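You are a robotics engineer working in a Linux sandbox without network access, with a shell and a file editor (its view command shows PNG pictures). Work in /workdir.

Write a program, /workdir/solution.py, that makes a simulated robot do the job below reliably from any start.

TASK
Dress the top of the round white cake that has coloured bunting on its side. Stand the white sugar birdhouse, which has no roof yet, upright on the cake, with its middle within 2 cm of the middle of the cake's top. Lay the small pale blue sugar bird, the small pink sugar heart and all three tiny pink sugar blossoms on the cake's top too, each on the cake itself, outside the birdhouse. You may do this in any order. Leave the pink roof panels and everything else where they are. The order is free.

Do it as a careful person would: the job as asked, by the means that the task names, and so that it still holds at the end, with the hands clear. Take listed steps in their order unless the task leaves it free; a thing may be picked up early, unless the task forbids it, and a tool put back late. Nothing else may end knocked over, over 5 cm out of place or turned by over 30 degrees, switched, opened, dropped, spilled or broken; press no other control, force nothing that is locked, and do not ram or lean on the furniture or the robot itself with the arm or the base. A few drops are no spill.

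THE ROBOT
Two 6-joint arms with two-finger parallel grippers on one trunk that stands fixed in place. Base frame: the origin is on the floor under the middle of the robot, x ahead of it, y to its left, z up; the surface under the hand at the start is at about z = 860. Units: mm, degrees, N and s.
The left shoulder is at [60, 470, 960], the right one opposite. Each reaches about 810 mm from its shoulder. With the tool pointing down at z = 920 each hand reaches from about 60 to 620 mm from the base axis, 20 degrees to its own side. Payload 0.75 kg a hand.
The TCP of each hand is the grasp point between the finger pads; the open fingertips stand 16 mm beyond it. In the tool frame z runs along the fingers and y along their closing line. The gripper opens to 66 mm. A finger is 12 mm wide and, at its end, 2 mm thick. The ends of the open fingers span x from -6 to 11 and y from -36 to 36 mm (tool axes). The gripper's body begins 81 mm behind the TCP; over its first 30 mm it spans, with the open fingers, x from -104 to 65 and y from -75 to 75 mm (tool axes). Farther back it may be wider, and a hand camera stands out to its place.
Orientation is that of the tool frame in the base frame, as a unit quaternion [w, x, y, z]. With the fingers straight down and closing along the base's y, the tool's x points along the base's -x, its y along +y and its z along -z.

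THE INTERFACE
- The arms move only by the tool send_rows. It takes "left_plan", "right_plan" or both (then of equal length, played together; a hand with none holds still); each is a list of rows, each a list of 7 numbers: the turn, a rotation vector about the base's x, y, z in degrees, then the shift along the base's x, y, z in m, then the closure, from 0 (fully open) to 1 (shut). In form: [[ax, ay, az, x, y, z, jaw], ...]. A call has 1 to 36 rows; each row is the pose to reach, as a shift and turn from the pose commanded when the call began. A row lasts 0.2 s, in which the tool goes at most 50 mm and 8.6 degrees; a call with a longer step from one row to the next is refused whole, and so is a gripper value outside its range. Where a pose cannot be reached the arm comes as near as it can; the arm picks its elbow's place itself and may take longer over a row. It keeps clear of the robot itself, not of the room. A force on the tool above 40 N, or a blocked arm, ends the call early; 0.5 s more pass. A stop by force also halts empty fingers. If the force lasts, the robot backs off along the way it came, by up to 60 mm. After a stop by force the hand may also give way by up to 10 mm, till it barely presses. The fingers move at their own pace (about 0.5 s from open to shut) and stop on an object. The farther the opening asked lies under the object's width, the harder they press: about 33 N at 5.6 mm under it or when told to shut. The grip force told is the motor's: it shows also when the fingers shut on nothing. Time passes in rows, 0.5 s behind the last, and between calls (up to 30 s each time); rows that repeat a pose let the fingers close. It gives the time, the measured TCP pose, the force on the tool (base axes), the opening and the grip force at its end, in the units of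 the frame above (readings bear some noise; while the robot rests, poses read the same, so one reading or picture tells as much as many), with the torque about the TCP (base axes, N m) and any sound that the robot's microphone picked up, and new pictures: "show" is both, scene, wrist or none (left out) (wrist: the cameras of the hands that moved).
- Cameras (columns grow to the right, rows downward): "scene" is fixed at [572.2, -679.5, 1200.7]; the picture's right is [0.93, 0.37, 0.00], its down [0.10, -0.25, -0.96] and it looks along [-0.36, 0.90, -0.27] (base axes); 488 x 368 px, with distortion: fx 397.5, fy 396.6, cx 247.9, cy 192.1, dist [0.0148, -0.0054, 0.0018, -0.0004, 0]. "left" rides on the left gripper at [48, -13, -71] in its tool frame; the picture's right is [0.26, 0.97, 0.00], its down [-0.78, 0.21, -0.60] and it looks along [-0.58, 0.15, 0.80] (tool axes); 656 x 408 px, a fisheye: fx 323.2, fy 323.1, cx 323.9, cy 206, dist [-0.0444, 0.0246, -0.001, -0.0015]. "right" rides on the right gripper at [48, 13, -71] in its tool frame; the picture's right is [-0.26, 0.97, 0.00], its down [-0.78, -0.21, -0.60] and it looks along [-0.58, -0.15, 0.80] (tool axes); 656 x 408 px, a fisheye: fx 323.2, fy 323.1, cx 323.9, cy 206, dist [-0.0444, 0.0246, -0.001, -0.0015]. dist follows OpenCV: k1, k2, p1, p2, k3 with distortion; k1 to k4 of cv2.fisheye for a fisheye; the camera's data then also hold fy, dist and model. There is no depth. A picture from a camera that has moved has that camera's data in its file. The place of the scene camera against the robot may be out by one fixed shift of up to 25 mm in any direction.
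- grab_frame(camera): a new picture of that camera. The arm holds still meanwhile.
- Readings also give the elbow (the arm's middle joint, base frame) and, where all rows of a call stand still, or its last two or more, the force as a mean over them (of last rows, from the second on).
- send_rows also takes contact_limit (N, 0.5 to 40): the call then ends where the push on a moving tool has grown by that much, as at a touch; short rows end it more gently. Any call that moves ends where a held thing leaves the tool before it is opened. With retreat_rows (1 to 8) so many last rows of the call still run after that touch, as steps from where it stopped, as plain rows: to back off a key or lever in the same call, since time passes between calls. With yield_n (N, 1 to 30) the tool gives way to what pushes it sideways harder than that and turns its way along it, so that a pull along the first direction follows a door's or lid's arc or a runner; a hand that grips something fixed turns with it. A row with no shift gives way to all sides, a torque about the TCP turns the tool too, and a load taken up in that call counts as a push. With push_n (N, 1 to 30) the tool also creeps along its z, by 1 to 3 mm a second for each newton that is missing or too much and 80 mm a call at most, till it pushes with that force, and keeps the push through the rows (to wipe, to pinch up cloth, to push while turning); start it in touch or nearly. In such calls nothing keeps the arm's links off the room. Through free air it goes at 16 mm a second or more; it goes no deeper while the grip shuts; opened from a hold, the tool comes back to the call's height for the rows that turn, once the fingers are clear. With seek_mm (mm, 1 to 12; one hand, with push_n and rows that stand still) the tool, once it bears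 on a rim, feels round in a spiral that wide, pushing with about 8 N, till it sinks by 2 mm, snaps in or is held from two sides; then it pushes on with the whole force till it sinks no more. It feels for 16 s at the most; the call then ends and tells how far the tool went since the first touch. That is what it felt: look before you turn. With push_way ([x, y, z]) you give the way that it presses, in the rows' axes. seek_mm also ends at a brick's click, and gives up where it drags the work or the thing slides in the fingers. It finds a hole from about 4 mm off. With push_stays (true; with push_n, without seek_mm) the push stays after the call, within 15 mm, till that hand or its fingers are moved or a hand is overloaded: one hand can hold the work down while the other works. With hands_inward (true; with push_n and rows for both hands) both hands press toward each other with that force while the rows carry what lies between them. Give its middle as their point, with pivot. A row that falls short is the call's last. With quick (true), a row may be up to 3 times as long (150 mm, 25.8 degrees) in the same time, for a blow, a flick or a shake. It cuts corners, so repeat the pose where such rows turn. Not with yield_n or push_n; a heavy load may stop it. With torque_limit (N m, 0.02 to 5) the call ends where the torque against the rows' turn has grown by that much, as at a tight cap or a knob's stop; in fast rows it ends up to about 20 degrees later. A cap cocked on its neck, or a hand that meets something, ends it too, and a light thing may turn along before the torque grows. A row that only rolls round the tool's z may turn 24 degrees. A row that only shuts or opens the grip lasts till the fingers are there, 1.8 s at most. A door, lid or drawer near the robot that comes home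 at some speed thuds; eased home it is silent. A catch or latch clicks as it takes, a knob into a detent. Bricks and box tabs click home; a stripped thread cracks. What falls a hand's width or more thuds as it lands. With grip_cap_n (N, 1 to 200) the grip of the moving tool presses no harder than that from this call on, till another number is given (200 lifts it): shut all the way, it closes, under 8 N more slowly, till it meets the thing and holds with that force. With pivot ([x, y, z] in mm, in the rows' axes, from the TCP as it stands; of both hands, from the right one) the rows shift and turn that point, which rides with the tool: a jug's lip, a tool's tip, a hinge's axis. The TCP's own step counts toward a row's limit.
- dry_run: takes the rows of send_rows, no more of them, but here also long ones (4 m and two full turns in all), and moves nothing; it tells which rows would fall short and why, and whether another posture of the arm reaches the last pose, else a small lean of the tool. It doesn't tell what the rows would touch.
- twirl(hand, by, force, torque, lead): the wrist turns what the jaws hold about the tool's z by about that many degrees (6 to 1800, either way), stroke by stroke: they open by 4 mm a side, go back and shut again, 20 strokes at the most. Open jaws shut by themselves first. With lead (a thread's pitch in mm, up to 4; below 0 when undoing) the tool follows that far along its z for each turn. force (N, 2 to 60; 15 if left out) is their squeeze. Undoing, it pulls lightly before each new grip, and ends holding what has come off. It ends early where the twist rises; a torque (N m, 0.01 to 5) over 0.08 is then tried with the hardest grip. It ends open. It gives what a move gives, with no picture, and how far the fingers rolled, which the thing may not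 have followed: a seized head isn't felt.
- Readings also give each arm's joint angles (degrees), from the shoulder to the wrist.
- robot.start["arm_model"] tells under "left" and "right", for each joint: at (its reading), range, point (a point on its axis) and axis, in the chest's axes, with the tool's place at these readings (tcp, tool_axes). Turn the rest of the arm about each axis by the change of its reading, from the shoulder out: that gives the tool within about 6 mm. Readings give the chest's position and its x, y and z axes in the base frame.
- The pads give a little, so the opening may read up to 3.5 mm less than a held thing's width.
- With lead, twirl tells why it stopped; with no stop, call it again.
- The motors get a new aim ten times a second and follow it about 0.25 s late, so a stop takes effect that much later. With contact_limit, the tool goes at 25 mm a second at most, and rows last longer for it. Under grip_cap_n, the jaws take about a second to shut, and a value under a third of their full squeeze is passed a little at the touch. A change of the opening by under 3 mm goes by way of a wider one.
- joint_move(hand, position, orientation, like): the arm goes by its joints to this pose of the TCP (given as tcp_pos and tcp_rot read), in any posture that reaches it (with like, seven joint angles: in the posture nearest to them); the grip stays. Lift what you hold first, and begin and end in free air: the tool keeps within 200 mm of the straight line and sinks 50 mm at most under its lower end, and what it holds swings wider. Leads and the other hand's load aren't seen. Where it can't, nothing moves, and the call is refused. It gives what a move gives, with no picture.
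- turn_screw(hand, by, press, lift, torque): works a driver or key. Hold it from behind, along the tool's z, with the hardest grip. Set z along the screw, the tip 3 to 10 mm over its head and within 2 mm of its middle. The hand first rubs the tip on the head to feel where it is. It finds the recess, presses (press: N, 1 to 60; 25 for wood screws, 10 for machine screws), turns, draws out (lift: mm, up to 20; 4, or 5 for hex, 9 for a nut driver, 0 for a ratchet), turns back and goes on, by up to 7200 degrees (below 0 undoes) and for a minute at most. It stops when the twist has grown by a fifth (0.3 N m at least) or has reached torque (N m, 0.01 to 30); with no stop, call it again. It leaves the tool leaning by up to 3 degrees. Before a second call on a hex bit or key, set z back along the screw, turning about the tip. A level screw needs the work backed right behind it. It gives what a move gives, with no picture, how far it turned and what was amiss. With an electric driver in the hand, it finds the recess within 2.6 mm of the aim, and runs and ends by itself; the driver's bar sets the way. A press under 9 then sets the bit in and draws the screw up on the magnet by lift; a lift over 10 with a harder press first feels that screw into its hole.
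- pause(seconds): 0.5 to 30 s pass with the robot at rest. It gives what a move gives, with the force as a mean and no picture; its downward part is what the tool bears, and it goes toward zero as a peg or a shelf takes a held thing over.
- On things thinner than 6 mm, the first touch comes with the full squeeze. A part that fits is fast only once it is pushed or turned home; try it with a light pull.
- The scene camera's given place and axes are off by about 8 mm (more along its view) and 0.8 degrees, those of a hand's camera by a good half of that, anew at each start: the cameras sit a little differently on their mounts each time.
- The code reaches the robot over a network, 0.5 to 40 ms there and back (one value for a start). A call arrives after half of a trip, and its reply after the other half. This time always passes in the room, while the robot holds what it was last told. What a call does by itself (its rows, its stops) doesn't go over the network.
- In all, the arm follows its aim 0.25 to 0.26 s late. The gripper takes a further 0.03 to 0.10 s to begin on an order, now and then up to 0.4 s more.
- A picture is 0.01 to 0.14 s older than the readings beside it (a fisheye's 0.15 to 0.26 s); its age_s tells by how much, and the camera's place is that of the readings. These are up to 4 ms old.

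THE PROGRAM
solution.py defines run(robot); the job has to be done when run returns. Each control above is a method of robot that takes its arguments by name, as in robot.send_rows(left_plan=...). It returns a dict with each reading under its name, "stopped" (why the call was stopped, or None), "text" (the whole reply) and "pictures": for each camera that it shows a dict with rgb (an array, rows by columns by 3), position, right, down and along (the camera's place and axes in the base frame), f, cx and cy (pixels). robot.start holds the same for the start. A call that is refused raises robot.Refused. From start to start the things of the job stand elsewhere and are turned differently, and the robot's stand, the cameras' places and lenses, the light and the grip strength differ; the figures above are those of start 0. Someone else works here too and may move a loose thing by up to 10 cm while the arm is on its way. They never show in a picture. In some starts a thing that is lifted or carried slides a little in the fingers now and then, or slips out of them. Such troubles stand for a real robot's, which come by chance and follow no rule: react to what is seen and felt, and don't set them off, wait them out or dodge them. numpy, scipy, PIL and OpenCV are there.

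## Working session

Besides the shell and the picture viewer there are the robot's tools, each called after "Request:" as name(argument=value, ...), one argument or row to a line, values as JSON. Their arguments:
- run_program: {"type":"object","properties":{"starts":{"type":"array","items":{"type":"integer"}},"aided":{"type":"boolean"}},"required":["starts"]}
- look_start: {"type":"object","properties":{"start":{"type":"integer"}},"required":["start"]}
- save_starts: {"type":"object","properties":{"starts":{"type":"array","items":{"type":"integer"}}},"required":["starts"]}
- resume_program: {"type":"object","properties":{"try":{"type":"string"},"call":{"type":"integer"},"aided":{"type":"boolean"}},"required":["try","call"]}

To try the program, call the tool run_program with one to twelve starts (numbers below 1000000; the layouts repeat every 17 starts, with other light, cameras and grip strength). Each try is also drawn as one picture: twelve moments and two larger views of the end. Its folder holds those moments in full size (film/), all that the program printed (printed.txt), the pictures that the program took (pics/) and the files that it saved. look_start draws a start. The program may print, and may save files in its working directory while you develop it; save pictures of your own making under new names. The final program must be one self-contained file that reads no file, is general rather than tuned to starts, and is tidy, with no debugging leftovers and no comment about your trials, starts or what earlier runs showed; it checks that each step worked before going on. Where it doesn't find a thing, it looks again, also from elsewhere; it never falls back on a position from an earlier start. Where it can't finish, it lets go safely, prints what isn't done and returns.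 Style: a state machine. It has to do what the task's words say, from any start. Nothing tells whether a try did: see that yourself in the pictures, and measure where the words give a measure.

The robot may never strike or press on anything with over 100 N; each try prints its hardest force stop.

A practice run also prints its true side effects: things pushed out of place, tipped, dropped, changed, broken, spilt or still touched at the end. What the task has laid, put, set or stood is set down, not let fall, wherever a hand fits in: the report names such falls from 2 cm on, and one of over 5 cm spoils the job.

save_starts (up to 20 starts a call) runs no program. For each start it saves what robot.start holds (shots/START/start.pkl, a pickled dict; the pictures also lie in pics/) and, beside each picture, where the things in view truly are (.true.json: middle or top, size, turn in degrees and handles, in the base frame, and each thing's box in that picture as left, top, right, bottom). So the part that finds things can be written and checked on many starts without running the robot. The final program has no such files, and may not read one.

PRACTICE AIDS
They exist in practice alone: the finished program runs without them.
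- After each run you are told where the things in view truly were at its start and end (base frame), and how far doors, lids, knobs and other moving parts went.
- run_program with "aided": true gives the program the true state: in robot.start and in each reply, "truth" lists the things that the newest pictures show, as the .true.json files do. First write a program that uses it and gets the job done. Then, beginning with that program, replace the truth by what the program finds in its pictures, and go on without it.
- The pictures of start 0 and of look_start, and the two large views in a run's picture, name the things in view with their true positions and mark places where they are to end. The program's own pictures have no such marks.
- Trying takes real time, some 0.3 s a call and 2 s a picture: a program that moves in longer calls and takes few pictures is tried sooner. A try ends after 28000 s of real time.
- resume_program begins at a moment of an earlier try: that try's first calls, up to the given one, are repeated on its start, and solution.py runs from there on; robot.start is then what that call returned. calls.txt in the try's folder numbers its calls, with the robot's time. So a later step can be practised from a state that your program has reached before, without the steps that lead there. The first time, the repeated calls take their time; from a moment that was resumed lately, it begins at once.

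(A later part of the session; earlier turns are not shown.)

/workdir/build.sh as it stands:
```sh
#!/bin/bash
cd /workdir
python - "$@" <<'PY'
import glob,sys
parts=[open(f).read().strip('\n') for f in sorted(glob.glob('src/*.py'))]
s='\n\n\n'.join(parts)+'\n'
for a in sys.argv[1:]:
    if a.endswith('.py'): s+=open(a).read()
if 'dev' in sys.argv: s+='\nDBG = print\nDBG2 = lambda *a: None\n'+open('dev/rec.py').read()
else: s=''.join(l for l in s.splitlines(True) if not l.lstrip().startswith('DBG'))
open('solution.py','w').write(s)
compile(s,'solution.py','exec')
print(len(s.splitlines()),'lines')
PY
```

```bash
cd /workdir && sed -n 420,800p src/c_things.py
```

```text
                              (CAKE_TOP, top * unhidden(view, in_front))):
            surface = Surface(view, usable, self.cake, level)
            known = [piece for piece in self.pieces if piece.place[2] == level]
            for new in surface.pieces(self.white[view.hand]):
                old = min(known, key=lambda piece: norm(piece.place - new.place), default=None)
                if old and norm(old.place - new.place) < (12 if old.name == new.name else 5):
                    known.remove(old)
                    self.update(old, new, view)
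                else:
                    new.fell = new.name in self.fallen
                    self.pieces.append(new)
            for piece in known:
                if surface.bare_at(piece.place):
                    self.forget(piece)
        for name, kind in KINDS.items():
            alike = [piece for piece in self.pieces if piece.name == name]
            alike.sort(key=lambda piece: (on_cake(piece) or piece.flat, piece.seen))
            for piece in alike[:-kind.count]:
                self.forget(piece)

    def update(self, old, new, view):
        """Take over a better sighting. A slanting view may mislead about whether it lies flat."""
        old.seen, old.confirmed, new.confirmed = new.seen, True, True
        unmoved, away = norm(new.place - old.place) < 3, view.place - new.place
        slant = norm(away[:2]) / away[2]
        if on_cake(old) and old.flat and not new.flat and slant > 1.1:
            return
        good_enough = 1.2 if new.flat else min(0.9, old.coarseness + 0.1) if unmoved else 0.9
        if new.coarseness < max(good_enough, old.coarseness):
            new.flat = new.flat and (old.flat or slant < 0.5 or old.coarseness > 0.9)
            if unmoved and new.flat and old.flat:
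                new.coarseness = min(new.coarseness, old.coarseness)
            new.fell = old.fell
            self.pieces[self.pieces.index(old)] = new
```

```bash
cd /workdir && cat src/f_job.py
```

```text
# ------------------------------------------------------------------ the job

# Stances of the left hand; the right hand's are their mirror images.
PARK = (200, 430, 1100, 0, 0)
SURVEY = ((280, 290, 1080, 10, 0), (400, 320, 1030, -70, 10), (440, 170, 1030, -120, 0),
          (330, 90, 1050, 40, 0), (260, 130, 1050, -30, 12))
LOOKOUTS = ((300, 200, 1020, -90, 0), (400, 120, 1020, 0, 0), (470, 260, 1020, -40, 0),
            (370, 230, 1020, 60, 0), (240, 80, 1020, -60, 0), (470, 110, 1010, -90, 8),
            (330, 370, 1020, -20, 0), (250, 250, 1020, -130, 0))
HOUSE_GRIP = 12.0       # N
MOST_ATTEMPTS = {"bird": 14, "heart": 14, "blossom": 28, "birdhouse": 8}
MOST_STEPS = 800


def mirrored(hand, stance):
    return np.array(stance, float) * [1, SIDE[hand], 1, SIDE[hand], 1]


class Job:
    """The state machine. Each state is a method that returns the next state, or None at the end."""

    def __init__(self, robot):
        self.robot = robot
        self.arms = {hand: Arm(robot, hand) for hand in SIDE}
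        self.arm = None                     # the one at work; the other is parked
        self.calibration = self.scene = self.planner = None
        self.thing = self.plan = None       # what is being fetched, and by which grasp or nudge
        self.held_width = 0.0
        self.for_cake = True                # whether it is bound for the cake, or for the table
        self.spot = None                    # where it is being set down
        self.attempts = Counter()           # by the things' names
        self.misses = Counter()             # likewise, grasps that failed in a row
        self.lookouts = []                  # not yet tried in the present search
        self.viewpoints = []                # likewise, for the look at the finished cake
        self.touched = 0.0                  # when the hand last let go of something

    def run(self):
        state, failed_in_a_row = self.survey, 0
        for step in itertools.count():
            if step == MOST_STEPS:
                state = self.give_up
            DBG(state.__name__, self.thing and self.thing.name, self.arm and self.arm.stance.round())
            try:
                state, failed_in_a_row = state(), 0
            except (Interrupted, self.robot.Refused, ValueError, cv2.error) as trouble:
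                print(f"{state.__name__}: {trouble}")
                failed_in_a_row += 1
                state = (None if state == self.give_up
                         else self.recover if failed_in_a_row < 4 else self.give_up)
            if state is None:
                break
        undone = self.undone(self.touched)
        print("Not done, or not seen done: " + ", ".join(undone) if undone
              else "The cake is dressed.")

    # -------------------------------------------------------------- helpers

    def use(self, hand):
        if self.arm is not None and self.arm.hand != hand:
            self.travel(mirrored(self.arm.hand, PARK))
        self.arm = self.arms[hand]

    def travel(self, goal, look=False):
        """Go to a stance over everything that stands in the way, and take a picture there."""
        arm, loaded = self.arm, self.scene.load is not None
        route = self.planner.route(arm.hand, arm.stance, goal, max(arm.opening, arm.aimed_opening),
                                   self.plan.hang if loaded else 0)
        arm.go(*route[:2], speed=18 if loaded else 24, show=look and len(route) == 2)
        if len(route) > 2:
            arm.go(goal, speed=10, show=look)
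        view = self.calibration.view(arm.hand, arm.reply) if look else None
        if loaded:
            self.follow_load(view)
        if look:
            self.scene.notice(view)

    def rise(self, by, speed=8):
        self.arm.go(raised(self.arm.hand, self.arm.stance, self.arm.stance[2] + by), speed=speed)

    def safe_height(self):
        """From where on the fingers may open and move freely."""
        house = self.scene.house
        return CAKE_TOP + HEADROOM + (HOUSE_SIZE[2] if house is None or on_cake(house) else 0)

    def look_from(self, hand, stance):
        """Take a picture from a stance, or from the safe height over it, with the fingers open."""
        self.use(hand)
        if self.arm.stance[2] < self.safe_height():
            self.rise(self.safe_height() - self.arm.stance[2], speed=20)
        self.arm.aimed_opening = FULL_OPENING
        self.travel(raised(hand, stance, max(stance[2], self.safe_height())), look=True)

    def look_at(self, hand, stance, rise):
        """Look at a stance's pinch point, from some way back along the fingers."""
        rise = max(rise, self.safe_height() - stance[2])
        back = rise * np.tan(np.radians(stance[4])) * heading(stance[3])
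        self.look_from(hand, stance + np.r_[-back, rise, 0, 0])

    def cake_viewpoints(self, hand):
        """Stances from which the birdhouse on the cake stands out against the table."""
        middle = self.scene.cake.place
        yaws = [bearing(middle - shoulder(hand)) + swing for swing in (0, -50, 50, -85, 85)]
        return [(hand, stance_at(hand, np.r_[middle[:2] - 90 * heading(yaw), 1060], yaw, 8))
                for yaw in yaws]

    def new_search(self, around):
        lookouts = [(hand, mirrored(hand, stance))
                    for hand in SIDE for stance in SURVEY[1:] + LOOKOUTS]
        self.viewpoints = self.cake_viewpoints("left") + self.cake_viewpoints("right")
        self.lookouts = sorted(lookouts + self.viewpoints, key=lambda lookout: norm(
            lookout[1][:2] + 20 * heading(lookout[1][3]) - around[:2]))

    def holding(self):
        return self.scene.load is not None and abs(self.arm.opening / self.held_width - 1) < 0.3

    def follow_load(self, view=None):
        """Check that the load is still held; a picture tells how the birdhouse has slid."""
        if not self.holding():
            raise Interrupted(f"the {self.thing.name} has left the fingers")
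        grasp, house = self.plan, self.scene.house
        if self.thing is house:
            (tcp, axes), stance = self.arm.pose(), self.arm.measured()
            house.place = tcp + axes @ grasp.foot
            house.yaw, house.pitch = stance[3], grasp.upright - stance[4]
            if view:
                house.place, house.pitch = find_held_house(view, stance[:3], house)
                grasp.foot, grasp.upright = (house.place - tcp) @ axes, stance[4] + house.pitch
            DBG("   house in hand", house.place - stance[:3], house.place, round(house.pitch), grasp.upright)

    def destination(self):
        """The spot for the load and the stance there; it goes back if it can't get on the cake."""
        self.for_cake &= (self.scene.house is not None
                          and self.attempts[self.thing.name] <= MOST_ATTEMPTS[self.thing.name])
        placing = self.for_cake and self.planner.placing(self.thing, self.plan)[1]
        self.for_cake = bool(placing)
        return placing or self.planner.putting_back(self.thing, self.plan, self.arm.stance[:3])

    def hovering(self, spot, stance):
        return raised(self.arm.hand, stance, spot[2] + self.plan.hang + HEADROOM)

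    def things(self):
        return [thing for thing in self.scene.pieces + [self.scene.house]
                if thing and thing is not self.scene.load]

    def seen_again(self, within):
        """The thing being fetched as the newest picture shows it, or None."""
        near = [thing for thing in self.things()
                if thing.name == self.thing.name and thing.seen == self.scene.clock
                and norm(thing.place - self.thing.place) < within]
        return min(near, key=lambda thing: norm(thing.place - self.thing.place), default=None)

    def undone(self, seen_after=-1.0):
        wanted = Counter({name: kind.count for name, kind in KINDS.items()}, birdhouse=1)
        if self.scene:
            wanted -= Counter(thing.name for thing in self.things()
                              if thing.seen > seen_after and self.planner.in_place(thing))
        return list(wanted.elements())

    def grasp_of(self, thing, hands=SIDE):
        """A grasp; None for a decoration that has twice escaped, or is best pushed clear first."""
        if isinstance(thing, Solid):
            return self.planner.grasp(thing, hands)
        grasp = self.planner.grasp(thing, hands) if self.misses[thing.name] < 2 else None
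        unsure = (grasp and grasp.stance[4] > SURE_LEAN
                  and self.attempts[thing.name] < MOST_ATTEMPTS[thing.name] / 2)
        return None if unsure and self.planner.nudge(thing, hands, most_confined=20) else grasp

    def replan(self, thing):
        """Plan anew for the hand at work, with the thing as it is seen now."""
        if thing is None or self.scene.house is None:
            raise Interrupted(f"the {self.thing.name} or the birdhouse has been moved")
        self.thing = thing
        if self.for_cake and self.planner.in_place(thing):
            return self.choose
        plan = self.grasp_of(thing, [self.arm.hand])
        if plan is None and isinstance(self.plan, Nudge):
            plan = self.planner.nudge(thing, [self.arm.hand])
        if plan is None:
            raise Interrupted(f"the {thing.name} can't be taken as it is")
        self.plan = plan
        return self.align

    # -------------------------------------------------------------- states

    def survey(self):
        """Look over the table with both hands, calibrate, and find the cake and the things."""
        views = []
        for hand, arm in self.arms.items():
            arm.jump(mirrored(hand, PARK))
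        for stances in (SURVEY, LOOKOUTS[:4]):
            for hand, arm in self.arms.items():
                for stance in stances:
                    arm.go(mirrored(hand, stance), show=True)
                    views.append(View(hand, arm.reply))
                arm.go(mirrored(hand, PARK))
            self.calibration = Calibration(views)
            cake = next((fit for fit in find_solids("cake", views, [], (0,))
                         if fit.support > 0.4 and has_bunting(fit, views)), None)
            DBG("agreement", [self.calibration.agreement(hand) for hand in SIDE], self.calibration.offsets)
            if cake and min(map(self.calibration.agreement, SIDE)) > 100:
                break
        else:
            print("The cake wasn't found, or the pictures of the table don't agree.")
            return None
        self.scene = Scene(cake, views)
        self.planner = Planner(self.scene)
        for hand, arm in self.arms.items():
            arm.offsets = self.calibration.offsets[hand]
            arm.jump(mirrored(hand, PARK))
        self.new_search(cake.place)
        return self.choose

    def choose(self):
        """Pick the next thing to fetch: the decorations, largest first, and then the birdhouse.

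        Until then it is set aside if it stands in the way of a decoration, or may hide one.
        """
        scene, planner = self.scene, self.planner
        DBG("   pieces", [(p.name, p.place.round().tolist(), int(p.flat)) for p in scene.pieces], "house", scene.house and scene.house.place, "cake", scene.cake.place)
        wanted = [name for name in self.undone() if self.attempts[name] < MOST_ATTEMPTS[name]]
        if not wanted:
            return self.inspect
        if scene.house is None:
            return self.search
        pieces = [piece for piece in scene.pieces
                  if piece.name in wanted and not planner.in_place(piece)]
        pieces.sort(key=lambda piece: (list(KINDS).index(piece.name), -piece.place[1]))
        unfound = Counter(wanted) - Counter(thing.name for thing in pieces + [scene.house])
        near = list(filter(planner.hindered, pieces))
        hemmed = [piece for piece in near if piece.flat and not on_cake(scene.house)]
        tries = self.attempts["birdhouse"]
        in_the_way = near and tries < 4 or unfound and not self.lookouts and tries < 2
        due = ("birdhouse" in wanted and not (unfound and self.lookouts)
               and not planner.in_place(scene.house))
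        free = [piece for piece in pieces if piece not in hemmed]
        hindrance = [scene.house] if in_the_way else []
        for plan_for, things in ((self.grasp_of, pieces), (planner.nudge, free),
                                 (self.grasp_of, hindrance), (planner.nudge, hemmed),
                                 (self.grasp_of, [scene.house] if due else [])):
            for thing in things:
                plan = plan_for(thing)
                if plan:
                    self.thing, self.plan, self.for_cake = thing, plan, things is not hindrance
                    self.attempts[thing.name] += 1
                    return self.approach
        return self.search

    def search(self):
        """Look from one more place for what is missing."""
        if not self.lookouts:
            return self.inspect
        self.look_from(*self.lookouts.pop(0))
        return self.choose

    def approach(self):
        """See from a safe height that the thing is still where it was."""
        self.look_at(self.plan.hand, self.plan.stance, 60 + self.plan.depth)
        unrefuted = self.thing if self.thing in self.things() else None
        return self.replan(self.seen_again(30) or unrefuted)

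    def align(self):
        """Hover just over the thing and measure it once more."""
        arm, plan, before = self.arm, self.plan, self.thing
        arm.grip(plan.opening)
        self.travel(plan.hover, look=True)
        thing = self.seen_again(14)
        if thing is None and before in self.things():
            white_on_white = isinstance(before, Solid) and on_cake(before)
            if white_on_white or isinstance(plan, Nudge) and before.confirmed:
                thing = before      # the one doesn't show from above, the other needs no nicety
            else:
                self.misses[before.name] += 1
                self.scene.forget(before)
        if thing is None:
            raise Interrupted(f"the {before.name} isn't under the hand")
        if isinstance(plan, Nudge):
            state = self.replan(thing)
            return self.nudge if state == self.align and isinstance(self.plan, Nudge) else state
        self.thing = thing
        self.misses[thing.name] += 1        # until it is lifted
        plan.stance[:3] += thing.place - before.place
        if isinstance(thing, Piece):
            turned = wrap(thing.yaw - before.yaw, KINDS[thing.name].yaws.step)
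            plan.stance[3] += np.clip(turned, -18, 18)
            if not thing.flat:
                raise Interrupted(f"the {thing.name} doesn't lie flat")
        DBG("   moved", thing.place - before.place, plan.stance, "gap", self.planner.clearance(plan.stance, gripper_points(plan.opening), thing).round(1))
        if self.planner.clearance(plan.stance, gripper_points(plan.opening), thing) < 1:
            raise Interrupted(f"there is no room around the {thing.name}")
        return self.take

    def sink_to_surface(self, stance):
        self.arm.lower(stance, (14, 9, 5))
        self.arm.touch(stance[2], 3)

    def draw_back(self, stance):
        """Leave what the hand has touched for a stance over it, and take up a known aim again."""
        self.touched = self.arm.reply["clock"]
        self.arm.go(stance, speed=8)
        self.arm.jump(stance)

    def nudge(self):
        """Push a decoration along its surface to where, or until, it can be taken."""
        arm, plan = self.arm, self.plan
        DBG("   stroke", plan.stance, plan.stroke, self.thing.place, self.thing.flat)
        self.travel(plan.hover)
        self.sink_to_surface(plan.stance)
        self.scene.forget(self.thing)
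        self.misses[self.thing.name] = 0
        arm.go(arm.stance + plan.stroke, speed=4, **pressing(1))
        DBG("   nudged", arm.measured()[:3] - arm.stance[:3], arm.reply[arm.hand + "_wrist_force"])
        arm.go(arm.stance - 0.1 * plan.stroke + [0, 0, 3, 0, 0])
        self.draw_back(raised(arm.hand, arm.stance, plan.stance[2] + 30))
        self.new_search(arm.stance)
        self.look_at(arm.hand, plan.stance + plan.stroke, 60)
        return self.choose

    def take(self):
        """Sink around the thing, down to the surface for a decoration, close on it and lift it."""
        arm, grasp, thing = self.arm, self.plan, self.thing
        if isinstance(thing, Piece):
            self.sink_to_surface(grasp.stance)
            arm.close(KINDS[thing.name].grip, grasp.width, **pressing(1))
            least = KINDS[thing.name].span
        else:
            arm.lower(grasp.stance, (grasp.depth + 10, grasp.depth / 2, 4, 0))
            arm.close(HOUSE_GRIP, grasp.width)
            least = grasp.width - 5
        self.held_width = arm.opening
        DBG("   width", arm.opening, round(grasp.width, 1), arm.measured()[:3] - grasp.stance[:3])
        if not least < arm.opening < grasp.width + 1.5:
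            raise Interrupted(f"the fingers missed the {thing.name}")
        self.scene.lift(thing)
        self.rise(15, speed=6)
        self.follow_load()
        self.misses[thing.name] = 0
        return self.carry

    def carry(self):
        """Bring the load over its spot, high enough for any slide, and look from there."""
        self.travel(self.hovering(*self.destination()), look=True)
        return self.lower

    def lower(self):
        """Sink until the load bears; try again if the birdhouse then isn't fairly on its spot."""
        arm, thing, (self.spot, goal) = self.arm, self.thing, self.destination()
        DBG("   lay", self.spot, goal, self.arm.opening)
        way_to_go = norm(self.hovering(self.spot, goal)[:3] - arm.stance[:3])
        if way_to_go > (110 if self.for_cake else 50):
            return self.carry
        if isinstance(thing, Piece):
            self.travel(raised(arm.hand, goal, goal[2] + HEADROOM))
            arm.lower(goal, (10, 6))
            arm.touch(goal[2], 3)
            self.follow_load()
            return self.let_go
        arm.go(withdrawn(arm.hand, goal, goal[2] + 30), speed=10)
        arm.lower(goal, (17, 12))
        arm.touch(goal[2], 5)
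        arm.send([arm.aim] * 2, show=True)
        self.follow_load(self.calibration.view(arm.hand, arm.reply))
        astray = norm(thing.place - self.spot) > 12 or abs(thing.pitch) > 20
        if astray and self.attempts[thing.name] < MOST_ATTEMPTS[thing.name] + 3:
            raise Interrupted("the birdhouse has slid in the fingers")
        return self.let_go

    def let_go(self):
        arm, grasp, thing, stance = self.arm, self.plan, self.thing, self.arm.measured()
        place = np.r_[stance[:2] if isinstance(thing, Piece) else thing.place[:2], self.spot[2]]
        arm.grip(min(max(grasp.opening - 4 - grasp.width, 8) + arm.opening, FULL_OPENING))
        self.scene.release(place, grasp.outline @ about_z(stance[3])[:2, :2].T)
        self.draw_back(raised(arm.hand, arm.stance, place[2] + 25) if isinstance(thing, Piece)
                       else withdrawn(arm.hand, arm.stance, place[2] + HOUSE_SIZE[2] + HEADROOM))
        return self.verify

    def verify(self):
        """Look at what was set down: a decoration from above, and from aside if need be."""
        self.new_search(self.thing.place)
        if isinstance(self.thing, Piece) or not on_cake(self.thing):
            self.look_at(self.arm.hand, np.r_[self.arm.stance[:4], 0], 35)
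        for viewpoint in self.cake_viewpoints(self.arm.hand):
            if self.scene.clock > self.touched and self.seen_again(20):
                return self.choose
            self.look_from(*viewpoint)
        print(f"The {self.thing.name} is hard to see where it was set down.")
        return self.choose

    def inspect(self):
        """See each thing on the cake once more after the last one was let go."""
        unseen = [thing for thing in self.things() if on_cake(thing) and thing.seen < self.touched]
        if not unseen or not self.viewpoints:
            return self.finish
        self.viewpoints.sort(key=lambda point: norm(point[1][:2] - unseen[0].place[:2]))
        self.look_from(*self.viewpoints.pop(0))
        return self.choose

    def recover(self):
        """After trouble: keep a thing that is still held, else open; rise and look."""
        if self.arm is None:
            return self.survey if self.scene is None else self.choose
        arm, holding = self.arm, self.holding()
        if not holding:
            self.scene.lose(arm.stance[2])
            if arm.aimed_opening == 0:
                arm.grip(self.plan.opening)
        spot, height = arm.stance, self.safe_height() + (self.plan.hang if holding else 0)
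        self.rise(max(10, height - spot[2]), speed=12)
        arm.jump(arm.stance)
        if holding:
            self.attempts[self.thing.name] += 1
            return self.carry
        self.new_search(spot)
        self.look_at(arm.hand, arm.stance, 50)
        return self.choose

    def give_up(self):
        """The last resort: set a load straight down on whatever is under it, and rise."""
        if self.arm is not None:
            if self.holding():
                self.arm.put_down(self.plan.opening)
                self.scene.lose(TABLE)
            self.arm.climb(self.safe_height() - self.arm.measured()[2])
        return None

    def finish(self):
        if self.arm is not None:
            self.travel(mirrored(self.arm.hand, PARK))
        return None


def run(robot):
    Job(robot).run()
```

```bash
cd /workdir && cat src/d_planner.py
```

```text
# ------------------------------------------------------------------ planning

LEANS = (0, 8, 15, 21, 26, 31, 38)
SURE_LEAN = 26              # beyond it the pads catch too little of a flat thing to be sure of it
# Height, opening and cost of the grips on the birdhouse: below its hole, or else above it.
HOUSE_GRIPS = ((22.0, 64.0, 0), (22.0, 57.0, 3), (56.0, 62.0, 10), (72.0, 56.0, 15))
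TILTS = (0, 5, -5, 10, -10, 15, -15)     # at which the birdhouse still settles on its foot
SWINGS = (0, 6, -6, 12, -12, 18, -18)    # off the best yaws for taking a decoration
FINGER_ROOM = 7.0           # between each open finger and a decoration
RING = (45.0, 49.0)         # the decorations' distances from the middle of the cake
HEADROOM = 17.0             # under the fingertips while they travel
HOVER = 22.0                # likewise, over a thing that is about to be taken
HOUSE_HANG = 82.0           # how far the birdhouse may slide below them and still be held
HOUSE_NEAR = 110.0          # within this distance it may keep the hand from a decoration
ASIDES = (0, 1.5, 3, 4.5, 6, 9)     # how far the fingers may pass by the middle of what they push
NUDGES = (9, 28, 50)        # how far one that can't be taken is pushed: on the cake; on the table


def box_points(low, high):
    points = np.array(list(itertools.product(
        *(np.linspace(a, b, int((b - a) / 11) + 2) for a, b in zip(low, high)))))
    return points[((points == low) | (points == high)).any(1)]


GRIPPER_BODY = np.vstack([box_points((-32, -75, -111), (32, 75, -81)),          # rail
                          box_points((-104, -22, -150), (-55, 22, -100)),       # bracket
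                          box_points((42, -25, -90), (67, 25, -66)),            # hand camera
                          box_points((-33, -33, -235), (33, 33, -122))])        # wrist


def gripper_points(opening):
    """Points all over the gripper, in tool axes."""
    shares, points = np.linspace(0, 1, 4, endpoint=False)[:, None, None], [GRIPPER_BODY]
    for side in (-1, 1):
        sections = finger_sections(opening, side)[:, [0, 1, 3, 2]]
        sides = np.roll(sections, 1, 1) - sections
        rings = np.concatenate([sections + share * sides for share in shares], 1)
        points += [np.vstack(a + shares * (b - a)) for a, b in zip(rings, rings[1:])]
    return np.vstack(points)


def distance_to_house(points, place, yaw, size=HOUSE_SIZE[:2]):
    """From points to a birdhouse seen from above, or to its foot alone; below 0 inside."""
    beyond = abs((points[..., :2] - place[:2]) @ about_z(yaw)[:2, :2]) - size / 2
    return norm(np.maximum(beyond, 0)) + np.minimum(beyond.max(-1), 0)


def strain(hand, stance):
    """How awkward a stance is for the arm; infinite where it can't take it with ease."""
    q = stance_joints(hand, stance)
    return (max(0, 58 - q[2]) / 10) ** 2 + (q[5] / 130) ** 2 if comfortable(q) else np.inf


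def lean_cost(thing, lean):
    """The more the fingers lean, the less of a flat decoration their pads catch."""
    return (lean / 20) ** 2 + (max(0, lean - 10) / 8) ** 2 * isinstance(thing, Piece)


def stance_at(hand, point, yaw, lean):
    """A stance, its yaw counted so that turning to it never winds up the wrist."""
    swing = bearing(point - shoulder(hand))
    return np.r_[point, swing + wrap(yaw - swing), lean]


def raised(hand, stance, z):
    """A stance at another height, drawn towards the shoulder as far as the arm's reach demands."""
    stance = np.r_[stance[:2], z, stance[3:]]
    for _ in range(70):
        q = stance_joints(hand, stance)
        if q[2] > 40 and q[4] < 118:
            break
        stance[:2] -= 3 * heading(bearing(stance[:2] - shoulder(hand)[:2]))
    return stance


def withdrawn(hand, stance, z):
    """A higher stance nearer to the shoulder, reached without a sideways move of the fingers."""
    way = heading(stance[3])
    outward = way * (way @ heading(bearing(stance[:2] - shoulder(hand)[:2])))
    return np.r_[stance[:2] - 0.6 * (z - stance[2]) * outward, z, stance[3:]]


def cheapest(options, further_cost):
    """Of pairs of a cost and an option, the pair that costs least once a further cost is added."""
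    least, best = np.inf, None
    for cost, option in sorted(options, key=lambda pair: pair[0]):
        if cost >= least:
            break
        cost += further_cost(option)
        if cost < least:
            least, best = cost, option
    return least, best


@dataclass
class Grasp:
    hand: str
    stance: np.ndarray
    opening: float
    width: float
    outline: np.ndarray     # of the thing seen from above, around the pinch point at yaw 0
    height: float           # of the pinch point over the thing's underside

    def __post_init__(self):
        self.upright = self.stance[4]       # the lean at which the thing is upright
        self.foot = pinch_point(self.upright) - self.height * tool_axes(0, self.upright)[2]

    def holding_at(self, spot, yaw, tilt=0):
        """The stance that holds the thing with its foot, which is kept in tool axes, at a spot."""
        lean = self.upright + tilt
        return stance_at(self.hand, spot - tool_axes(yaw, lean) @ (self.foot - pinch_point(lean)),
                         yaw, lean)

    @property
    def depth(self):
        """How far the thing reaches up between the fingers."""
        return HOUSE_SIZE[2] - self.height if self.height else 0.0

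    @property
    def hang(self):
        """How far below the pinch point the thing may come."""
        return HOUSE_HANG if self.height else 0.0

    @property
    def hover(self):
        """The stance for the last look before sinking."""
        return raised(self.hand, self.stance, self.stance[2] + HOVER + self.depth)


@dataclass
class Nudge:
    hand: str
    stance: np.ndarray
    stroke: np.ndarray      # added to the stance
    opening = depth = 0.0

    @property
    def hover(self):
        """Likewise; set back, since a nudge may begin too near a wall to come down along it."""
        return raised(self.hand, self.stance - np.r_[7 * heading(self.stance[3]), 0, 0, 0],
                      self.stance[2] + HOVER)


class Planner:
    """Finds stances for taking and laying things that the arms reach without touching anything."""

    def __init__(self, scene):
        self.scene = scene
        self.chance = np.random.default_rng(0)      # so that a nudge in vain isn't repeated exactly

    def clearance(self, stance, points, *ignore):
        """The least gap from the gripper's points to the things; high parts need a wider one."""
        scene, house, spare = self.scene, self.scene.house, 0.04 * (TIP_Z - points[:, 2])
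        tcp, axes = stance_pose(stance)
        points = tcp + points @ axes.T
        gaps = [np.full(len(points), 60.0)]

        def gap(level_gap, top, rounding=0):
            beyond = np.maximum(np.array([level_gap, points[:, 2] - top]) + rounding, 0)
            return np.hypot(*beyond) - rounding - spare

        cake_top = CAKE_TOP if house else CAKE_TOP + HOUSE_SIZE[2]      # it may stand there unseen
        if stance[2] < cake_top - 5:
            gaps.append(gap(norm(points[:, :2] - scene.cake.place[:2]) - CAKE_RADIUS, cake_top, 6))
        if house and house not in ignore:
            gaps.append(gap(distance_to_house(points, house.place, house.yaw),
                            house.place[2] + HOUSE_SIZE[2]))
        for piece in scene.pieces:
            if piece not in ignore and norm(piece.place - stance[:3]) < 70:
                gaps.append(gap(norm(points[:, :2] - piece.place[:2]) - norm(piece.outline).max(),
                                piece.place[2] + 5))
        return np.min(gaps)

    def is_clear(self, start, end, points, ignore, gap):
        return all(self.clearance(start + share * (end - start), points, ignore) > gap
                   for share in np.linspace(0, 1, int(norm(end - start) / 10) + 2))

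    def awkwardness(self, hand, stance, points, *ignore, least_gap=2):
        cost = strain(hand, stance)
        gap = self.clearance(stance, points, *ignore) if np.isfinite(cost) else -np.inf
        return cost + (max(0, 14 - gap) / 4) ** 2 if gap > least_gap else np.inf

    def grasp(self, thing, hands=SIDE):
        """The best way to take a thing so that it can also be laid on the cake, or None."""
        best, leans = {}, LEANS[:-1] if thing.name == "blossom" else LEANS
        for yaw, point, misfit, opening, width, outline in self.grips(thing):
            points = gripper_points(opening)
            for hand, lean in itertools.product(hands, leans):
                stance = stance_at(hand, point, yaw, lean)
                cost = misfit + lean_cost(thing, lean)
                cost += self.awkwardness(hand, stance, points, thing)
                if cost < best.get((hand, lean), [np.inf])[0]:
                    best[hand, lean] = cost, Grasp(hand, stance, opening, width, outline,
                                                   point[2] - thing.place[2])

        def onward(grasp):
            top = raised(grasp.hand, grasp.stance, CAKE_TOP + HEADROOM + grasp.hang)
            if not self.is_clear(grasp.stance, top, gripper_points(grasp.opening), thing, 2):
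                return np.inf
            return max(0, self.placing(thing, grasp)[0] - 1.5)

        return cheapest(best.values(), onward)[1]

    @staticmethod
    def grips(thing):
        """Ways to close on a thing: across the gables, or about as a decoration's shape demands."""
        if isinstance(thing, Solid):
            for yaw, (height, opening, cost) in itertools.product((0, 180), HOUSE_GRIPS):
                yield (thing.yaw + yaw, thing.place + height * UP, cost, opening, HOUSE_SIZE[1],
                       HOUSE_SHAPE[:, :2])
        elif thing.flat:
            kind = KINDS[thing.name]
            for aside, swing in itertools.product(kind.yaws, SWINGS):
                yaw = thing.yaw + aside + swing
                outline = thing.outline @ about_z(yaw)[:2, :2]
                width, hub = np.ptp(outline[:, 1]), kind.hub * heading(aside)[0]
                pinch = np.array([hub + kind.overreach, outline[:, 1].min() + width / 2, 0])
                misfit = 36 * abs(swing) / kind.yaws.step + 2 * (hub < 0)   # best with it ahead
                yield (yaw, thing.place + about_z(yaw) @ pinch, misfit, width + 2 * FINGER_ROOM,
                       width, outline - pinch[:2])

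    def has_room(self, piece, spot):
        """Whether a spot on the level of a decoration is off the edges and off the other things."""
        scene, level = self.scene, piece.place[2]
        out = norm(spot - scene.cake.place[:2])
        gaps = [CAKE_RADIUS - 10 - out] if on_cake(piece) else [
            out - CAKE_RADIUS, *(spot - WORK_ORIGIN - 10), *(WORK_ORIGIN + WORK_SIZE - 60 - spot)]
        if scene.house.place[2] == level:
            gaps.append(distance_to_house(spot, scene.house.place, scene.house.yaw))
        return min(gaps + [norm(spot - other.hull()).min() - 3 for other in scene.pieces
                           if other is not piece and other.place[2] == level]) > 10

    def confinement(self, piece, spot):
        """How awkward it would be to take a decoration at a spot, however it is turned."""
        points = gripper_points(30)
        return np.mean([min([30] + [
            lean_cost(piece, lean)
            + self.awkwardness(hand, stance_at(hand, spot, yaw, lean), points, piece)
            for hand, lean, yaw in itertools.product(SIDE, LEANS[:5], (way, way + 180))])
            for way in range(0, 180, 45)])

    def nudge(self, piece, hands=SIDE, most_confined=np.inf):
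        """A stroke of the shut fingers that tips a decoration flat and into the open, or None."""
        options, points = [], gripper_points(0)
        pushes = NUDGES[:1] if on_cake(piece) else NUDGES[1:]
        for way, push in itertools.product(range(0, 360, 10), pushes):
            along, end = piece.outline @ heading(way), piece.place + np.r_[push * heading(way), 0]
            cost = self.confinement(piece, end) if self.has_room(piece, end[:2]) else np.inf
            if cost >= most_confined:
                continue
            cost += push / 12 + (0 if piece.flat else np.ptp(along))
            stroke = np.r_[(push + FINGER_ROOM) * heading(way), 0, 0, 0]
            behind = piece.place[:2] + (along.min() - FINGER_ROOM - 2) * heading(way)
            for hand, lean, side, aside in itertools.product(hands, LEANS, (-90, 90), ASIDES):
                point = np.r_[behind - aside * heading(way + side), piece.place[2]]
                misfit = aside * (1 + lean / 10) + (lean / 20) ** 2 + self.chance.uniform(0, 2)
                options.append((cost + misfit,
                                Nudge(hand, stance_at(hand, point, way + side, lean), stroke)))

        def effort(nudge):      # on its way the hand may push other decorations too, if it must
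            worst = self.awkwardness(nudge.hand, nudge.stance, points, piece, least_gap=0)
            if np.isinf(worst):
                return worst
            worst = max(worst,
                        self.awkwardness(nudge.hand, nudge.hover, points, piece, least_gap=3))
            for share in np.linspace(0.2, 1, 5):
                at = nudge.hand, nudge.stance + share * nudge.stroke, points
                worst = max(worst, min(self.awkwardness(*at, piece, least_gap=0),
                                       self.awkwardness(*at, *self.scene.pieces, least_gap=0) + 20))
            return worst

        return cheapest(options, effort)[1]

    def hindered(self, piece):
        """Whether the birdhouse is near a decoration that could be reached without it."""
        if norm((piece.place - self.scene.house.place)[:2]) > HOUSE_NEAR:
            return False
        planner = Planner(copy.copy(self.scene))
        planner.scene.house = Solid("birdhouse", (0, 0, 0))
        return bool(planner.grasp(piece) or planner.nudge(piece))

    def house_pose(self):
        """Where the birdhouse stands on the cake, or is meant to."""
        house, middle = self.scene.house, self.scene.cake.place + CAKE_HEIGHT * UP
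        if on_cake(house) and house is not self.scene.load:
            return house.place, house.yaw
        hand = "left" if house and house.place[1] > middle[1] else "right"
        return middle, bearing(middle - shoulder(hand))

    def in_place(self, thing):
        """Whether a thing was set down on the cake and is where it should be."""
        offset = self.scene.offset(thing)
        if isinstance(thing, Solid):
            return on_cake(thing) and thing.name not in self.scene.fallen and norm(offset) < 13
        return (on_cake(thing) and thing.flat and not thing.fell
                and norm(offset + thing.outline).max() < 71
                and distance_to_house(thing.hull(), *self.house_pose(), HOUSE_FOOT).min() > 1)

    def placing(self, thing, grasp):
        """The cost of letting go of a thing on the cake; the spot and the stance, or None."""
        middle, house_pose = self.scene.cake.place + CAKE_HEIGHT * UP, self.house_pose()
        others = [piece.hull() for piece in self.scene.pieces
                  if on_cake(piece) and piece is not thing]
        options = []
        if isinstance(thing, Solid):
            for yaw in range(0, 360, 5):
                room = min([distance_to_house(hull, middle, yaw, HOUSE_FOOT).min()
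                            for hull in others], default=30)
                tilts = TILTS if thing is self.scene.load else TILTS[:1]
                options += [((max(0, 14 - room) / 3) ** 2, middle, yaw, tilt)
                            for tilt in tilts if room > 3]
        else:
            for radius, angle, yaw in itertools.product(RING, range(0, 360, 12), range(0, 360, 20)):
                spot = middle + np.r_[radius * heading(angle), 0]
                hull = spot[:2] + grasp.outline @ about_z(yaw)[:2, :2].T
                room = min([distance_to_house(hull, *house_pose).min(),
                            CAKE_RADIUS - norm(hull - middle[:2]).max()]
                           + [norm(hull[:, None] - other).min() - 4 for other in others])
                if room > 5:
                    options.append(((max(0, 15 - room) / 3) ** 2, spot, yaw, 0))
        return self.letting_go(thing, grasp, options)

    def putting_back(self, thing, grasp, near):
        """A bare spot for the birdhouse, else the spot where a thing was taken; and the stance."""
        options = []
        if isinstance(thing, Solid):
            spots = [spot for spot in self.scene.bare_spots if all(
                norm(spot - piece.place) > HOUSE_NEAR + 15 for piece in self.scene.pieces)
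                and norm(spot - self.scene.cake.place) > CAKE_RADIUS + 100]
            options = [(norm((spot - near)[:2]) / 30, spot, grasp.stance[3] + swing, tilt)
                       for spot in spots for swing in range(-60, 61, 30) for tilt in TILTS]
        origin = grasp.stance[:3] - grasp.height * UP
        return self.letting_go(thing, grasp, options)[1] or (origin, grasp.stance)

    def letting_go(self, thing, grasp, options):
        """The best of some options, each a cost, a spot, a yaw and a tilt of the thing."""
        hand, points = grasp.hand, gripper_points(grasp.opening - 4)

        def effort(spot, stance):
            clear = (withdrawn(hand, stance, spot[2] + HOUSE_SIZE[2] + HEADROOM)
                     if isinstance(thing, Solid) else stance + np.r_[HEADROOM * UP, 0, 0])
            return (strain(hand, clear) + abs(stance[3] - grasp.stance[3]) / 300
                    + self.awkwardness(hand, stance, points, thing))

        return cheapest([(cost + (tilt / 4) ** 2, (spot, grasp.holding_at(spot, yaw, tilt)))
                         for cost, spot, yaw, tilt in options], lambda option: effort(*option))

    def route(self, hand, start, goal, opening, hang):
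        """Stances that lead up, over everything and down; a load may hang below the fingertips."""
        points = gripper_points(opening)
        for level in (CAKE_TOP + HEADROOM + hang, CAKE_TOP + HOUSE_SIZE[2] + HEADROOM):
            a, b = (raised(hand, stance, max(stance[2], level)) for stance in (start, goal))
            if self.is_clear(a, b, points, self.scene.load, 6):
                break
        return [a, b] if goal[2] >= level else [a, b, goal]
```

```bash
cd /workdir && cat src/e_arm.py dev/rec.py dev/load.py /tmp/v.py /tmp/s.sh /tmp/last.py; cp solution.py dev/solution_031.py; cp -r src dev/src_031
```

```text
# ------------------------------------------------------------------ moving an arm

class Interrupted(Exception):
    """A step didn't go as planned; the job lets go, looks again and plans anew."""


def pressing(force):
    """The options of send_rows that keep the hand bearing down with a force."""
    return {"push_n": force, "push_way": [0, 0, -1]}


class Arm:
    """Moves one hand's pinch point through stances, making up for its soft joints."""

    FRICTION = np.array([0.2, 0.95, 0.38, 0.12, 0.18, 0.18])    # how far each joint trails
    SAG = np.array([0.0, 1.15, 0.3, 0.0, 0.1, 0.0])

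    def __init__(self, robot, hand):
        self.robot, self.hand, self.reply = robot, hand, robot.start
        self.offsets = np.zeros(6)
        self.aimed_opening = FULL_OPENING
        self.stance = self.aim = None       # where the hand is wanted; the joints last commanded
        self.lead, self.trim = np.zeros(6), np.zeros(6)

    @property
    def opening(self):
        return self.reply[self.hand + "_width"]

    def pose(self):
        """Where the TCP truly is, and the tool's axes."""
        return forward(self.hand, read_joints(self.hand, self.reply) + self.offsets)

    def measured(self):
        """The stance that the hand truly has."""
        tcp, axes = self.pose()
        yaw = self.stance[3] + wrap(bearing(axes[:, 1]) - 90 - self.stance[3])
        lean = np.degrees(np.arctan2(axes[:2, 2] @ heading(yaw), -axes[2, 2]))
        return np.r_[tcp + axes @ pinch_point(self.stance[4]), yaw, lean]

    def joints_at(self, stance):
        return stance_joints(self.hand, stance) - self.offsets

    def aim_for(self, joints):
        return joints + self.lead - self.SAG + self.trim

    def jump(self, stance):
        """Go through free air to a stance, which also tells anew what the robot aims at."""
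        self.stance = np.array(stance, float)
        self.lead, self.trim = np.zeros(6), np.zeros(6)
        self.aim = self.joints_at(self.stance) - self.SAG
        tcp, axes = forward(self.hand, self.aim)
        x, y, z, w = Rotation.from_matrix(axes).as_quat().tolist()
        self.reply = self.robot.joint_move(hand=self.hand, position=tcp.tolist(),
                                           orientation=[w, x, y, z])

    def send(self, aims, show=False, **options):
        for first in range(0, len(aims), 36):
            part = aims[first:first + 36]
            tcp, axes = forward(self.hand, self.aim)
            closure = float(np.clip(1 - self.aimed_opening / FULL_OPENING, 0, 1))
            rows = [[*turn_vector(a @ axes.T).tolist(), *((p - tcp) / 1000).tolist(), closure]
                    for p, a in (forward(self.hand, aim) for aim in part)]
            shown = "wrist" if show and first + 36 >= len(aims) else "none"
            self.reply = self.robot.send_rows(**{self.hand + "_plan": rows}, show=shown, **options)
            self.aim = part[-1]
            if self.reply["stopped"] or "out of reach" in self.reply["text"]:
                self.take_measured_stance()
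                raise Interrupted(self.reply["stopped"] or "a pose was out of reach")

    def take_measured_stance(self):
        self.stance = np.r_[self.measured()[:4], self.stance[4]]
        self.aim = read_joints(self.hand, self.reply)
        self.lead, self.trim = np.zeros(6), self.aim - self.joints_at(self.stance) + self.SAG

    def go(self, *stances, speed=24.0, show=False, **options):
        """Pass through stances at speed mm a row at most, gently at both ends of each leg."""
        aims, before = [], self.joints_at(self.stance)
        for goal in stances:
            leg = np.array(goal, float) - self.stance
            rows = max(1, int(np.ceil(1.3 * max(norm(leg[:3]) / speed, norm(leg[3:]) / 5.5))))
            for share in np.linspace(0, 1, rows + 1)[1:]:
                share = 0.5 * share + 0.5 * share * share * (3 - 2 * share)
                joints = self.joints_at(self.stance + share * leg)
                self.lead = (self.lead + 3 * (joints - before)).clip(-self.FRICTION, self.FRICTION)
                aims.append(self.aim_for(joints))
                before = joints
            self.stance = self.stance + leg
        self.send(aims + aims[-1:] * (2 if show else 0), show, **options)

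    def correct(self):
        """Learn from how far the joints have stayed off the wanted stance."""
        miss = self.joints_at(self.stance) - read_joints(self.hand, self.reply)
        self.trim = np.clip(self.trim + 0.6 * miss, -2.5, 2.5)

    def lower(self, goal, heights):
        """Sink towards a stance, correcting the aim at each of some heights over it."""
        for height in heights:
            self.go(goal + [0, 0, height, 0, 0], speed=8)
            self.correct()
            DBG("   lower", height, self.measured()[:3] - self.stance[:3], self.reply[self.hand + "_wrist_force"][2])

    def touch(self, surface, force):
        """Creep down until the hand bears on something, at or over the height surface."""
        height, pauses = self.measured()[2], 0
        for _ in range(12):
            rows = int(np.clip((height - surface) / force + 2, 2, 30)) if pauses == 0 else 4
            self.send([self.aim] * rows, **pressing(force))
            sunk, height = height - self.measured()[2], self.measured()[2]
            self.stance[2] -= sunk
            self.aim = self.aim_for(self.joints_at(self.stance))
            DBG("   touch", rows, round(height - surface, 1), self.measured()[:3] - self.stance[:3], self.reply[self.hand + "_wrist_force"][2], self.reply["clock"])
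            pauses = pauses + 1 if sunk < 0.4 else 0
            if height < surface - 7:
                break
            if pauses > (0 if height < surface + 2 else 2):     # friction may hold it up a while
                return
        raise Interrupted("no surface was felt")

    def grip(self, opening):
        self.aimed_opening = opening
        self.send([self.aim] * 3)

    def close(self, force, width, **options):
        """Shut the fingers gently on something of a width; harder if they stick on the way."""
        self.aimed_opening = 0.0
        for rows in (6, 2, 2, 3, 3, 3, 3):
            before = self.opening
            self.send([self.aim] * rows, grip_cap_n=force, **options)
            DBG("   close", self.opening, self.reply[self.hand + "_grasp_force"], self.measured()[:3] - self.stance[:3], self.reply[self.hand + "_wrist_force"][2], self.reply["clock"])
            if before - self.opening < 0.4:
                if self.opening < width + 1.5:
                    break
                force += 1

    def climb(self, by, **options):
        """Move straight up or down from where the robot last aimed, whatever that was."""
        closure = float(np.clip(1 - self.aimed_opening / FULL_OPENING, 0, 1))
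        rows = [[0, 0, 0, 0, 0, float(z), closure] for z in np.linspace(0, by / 1000, 30)]
        self.reply = self.robot.send_rows(**{self.hand + "_plan": rows}, show="none", **options)

    def put_down(self, opening):
        """Sink until the load meets something, and open the fingers."""
        for _ in range(6):
            if self.measured()[2] < TABLE + 2:
                break
            self.climb(TABLE - 3 - self.measured()[2], contact_limit=12)
            if self.reply["stopped"]:
                break
        self.aimed_opening = opening
        self.climb(0)


import pickle as _pk, sys as _sys
class _Rec:
    def __init__(s, r): s._r = r; s.start = r.start; s.Refused = r.Refused; s.log = [('start', {}, r.start)]; s.pics = 0
    def __getattr__(s, n):
        def f(**k):
            o = getattr(s._r, n)(**k); s.log.append((n, k, o))
            if o.get('pictures'): print(f'   [pic {s.pics} call {len(s.log)-1} t {o["clock"]}]'); s.pics += 1
            return o
        return f
_run = run
def run(robot):
    np.set_printoptions(precision=2, suppress=True, linewidth=200)
    r = _Rec(robot); out = _sys.stdout; _sys.stdout = open('log.txt', 'w')
    try: _run(r)
    finally:
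        _sys.stdout.close(); _sys.stdout = out
        _pk.dump(r.log, open('log.pkl', 'wb'))
        print(open('log.txt').read().splitlines()[-1])
import sys,pickle,time,glob,json,os
STAT=STAT2=DBG=DBG2=lambda *a,**k:None
for f in sorted(glob.glob('/workdir/src/[a-e]_*.py')): exec(compile(open(f).read(),f,'exec'))
np.set_printoptions(precision=2,suppress=True,linewidth=200)
def views_of(run):
    L=pickle.load(open(f'/workdir/runs/{run}/log.pkl','rb'))
    V=[]
    for n,k,o in L[1:]:
        for h in SIDE:
            if h in (o.get('pictures') or {}): V.append(View(h,o))
    return L,V
def truth_of(s):
    T={}
    for f in glob.glob(f'/workdir/shots/{s%17}/pics/*.true.json')+glob.glob(f'/workdir/shots/{s%17}/*.true.json'):
        j=json.load(open(f))
        for o in (j if isinstance(j,list) else j.get('things',j)):
            T[(o['name'],tuple(np.round(o.get('centre') or o.get('top'))))]=o
    return list(T.values())
def truth_of(s):
    T={}
    for f in glob.glob(f'/workdir/shots/{s%17}/pics/*.true.json'):
        for o in json.load(open(f))['things']:
            if o['name'].startswith(('sugar b','sugar h','display cake')): T[(o['name'],tuple(np.round(o.get('centre') or o.get('top'))))]=o
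    return list(T.values())
def calibrated(s):
    L,V=views_of(f'006_start{s}')
    off,mounts,P=pickle.load(open(f'/tmp/cal{s}.pkl','rb'))
    for v,p in zip(V,P): v.place,v.axes,v.slack=p; v.mask_fingers(mounts[v.hand])
    return V
def sheet(ims,cols,name,scale=1):
    ims=list(ims)
    while len(ims)%cols: ims.append(np.zeros_like(ims[0]))
    im=np.vstack([np.hstack(ims[i:i+cols]) for i in range(0,len(ims),cols)])
    if scale!=1: im=cv2.resize(im,None,fx=scale,fy=scale,interpolation=cv2.INTER_AREA if scale<1 else cv2.INTER_NEAREST)
    cv2.imwrite(name,np.ascontiguousarray(im[...,::-1]))
STARTS=(0,2,3,5,6,7,9,13,14,15)
def replay(run):
    L,V=views_of(run);f=f'/tmp/cal_{run}.pkl'
    if os.path.exists(f):
        C=Calibration.__new__(Calibration);C.offsets,C.mounts,sl=pickle.load(open(f,'rb'))
        for v,s in zip(V,sl): v.slack=s
    else:
        C=Calibration(V[:10]);pickle.dump((C.offsets,C.mounts,[v.slack for v in V[:10]]),open(f,'wb'))
    for v in V: v.mask_fingers(C.mounts[v.hand]);C.locate(v)
    return L,V,C
exec(open('/workdir/dev/load.py').read())
L,V=views_of(sys.argv[1])
idx=eval(sys.argv[2]);print(len(V))
ims=[]
for i in idx:
    im=V[i].rgb.copy();cv2.putText(im,str(i),(5,25),0,0.8,(255,255,0),2);ims.append(im)
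sheet(ims,int(sys.argv[3]) if len(sys.argv)>3 else 3,'/tmp/a.png',float(sys.argv[4]) if len(sys.argv)>4 else 0.8)
grep -E '^[a-z_]+: |^EXP|^(nudge|give_up|take|search) |hard to|   lay|^Not|^The|   pieces' runs/$1/log.txt | python3 -c "
import sys,re,ast
out=[];last=None
for l in sys.stdin:
    l=l.rstrip()
    if l.startswith('   pieces'):
        P=ast.literal_eval(l[10:l.index(' house')]);s='{'+' '.join('%s%s(%d,%d)'%(p[0][:2],'' if p[2] else '!',*p[1][:2]) for p in sorted(P) if p[1][2]<900 or not p[2])+'}'
        k=re.sub(r'\d\b','',s)
        if k!=last: out.append(s)
        last=k
    elif l.startswith('search'): out.append('s')
    elif l.startswith('   lay'): out.append('LAY')
    elif l.startswith('carry: st'): out.append('lost')
    elif ': ' in l: out.append('<'+l.split(': ',1)[1][:34].replace('the ','')+'>')
    else: out.append(re.sub(r'\.\d*| +(?= )','',l).replace('[ ','['))
print(' '.join(out).replace('s s s s','ssss'))
"
# the cake in the last hand-camera pictures of runs
import sys,glob,json,cv2,numpy as np
n=int(sys.argv[1]);tiles=[]
for run in sys.argv[2:]:
    fs=sorted(f for f in glob.glob(f'/workdir/runs/{run}/pics/*.png') if 'scene' not in f)[-n:]
    s=int(run.split('start')[1])%17;cake=np.array({1:(340,50),3:(340,50),9:(390,0)}.get(s,(340,0))+(975,),float)
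    for f in fs:
        c=json.load(open(f[:-3]+'json'));im=cv2.imread(f)
        p=np.array([c[k] for k in('right','down','along')])@(cake-c['position']);r=np.hypot(*p[:2]);a=np.arctan2(r,p[2])
        u,v=np.array([c['cx'],c['cy']])+c['f']*a*p[:2]/r
        t=cv2.getRectSubPix(im,(230,230),(float(u),float(v)));cv2.putText(t,run.split('start')[1],(3,16),0,0.55,(0,0,255),2);tiles.append(t)
while len(tiles)%6: tiles.append(0*tiles[0])
cv2.imwrite('/tmp/a.png',np.vstack([np.hstack(tiles[i:i+6]) for i in range(0,len(tiles),6)]))
```

```bash
cd /workdir && for r in runs/031*; do echo "== $r"; cat $r/printed.txt; done; ./build.sh dev
```

```text
== runs/031_start108110
carry: stopped in row 11 (left hand): the held thing left the tool; the commanded pose is now the measured one
align: the birdhouse isn't under the hand
align: the birdhouse isn't under the hand
align: the birdhouse isn't under the hand
align: the birdhouse isn't under the hand
align: the birdhouse isn't under the hand
align: the birdhouse isn't under the hand
The cake is dressed.
== runs/031_start20002
The cake is dressed.
== runs/031_start219234
The cake is dressed.
== runs/031_start31415
align: the bird isn't under the hand
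The cake is dressed.
== runs/031_start330342
align: the heart isn't under the hand
The cake is dressed.
== runs/031_start42425
align: the heart isn't under the hand
The cake is dressed.
== runs/031_start441456
The cake is dressed.
== runs/031_start53537
align: the blossom isn't under the hand
The cake is dressed.
== runs/031_start64649
take: the bird has left the fingers
The cake is dressed.
== runs/031_start75758
align: the bird isn't under the hand
take: the fingers missed the bird
The cake is dressed.
== runs/031_start86871
The cake is dressed.
== runs/031_start97980
align: the blossom isn't under the hand
The cake is dressed.
1859 lines
```

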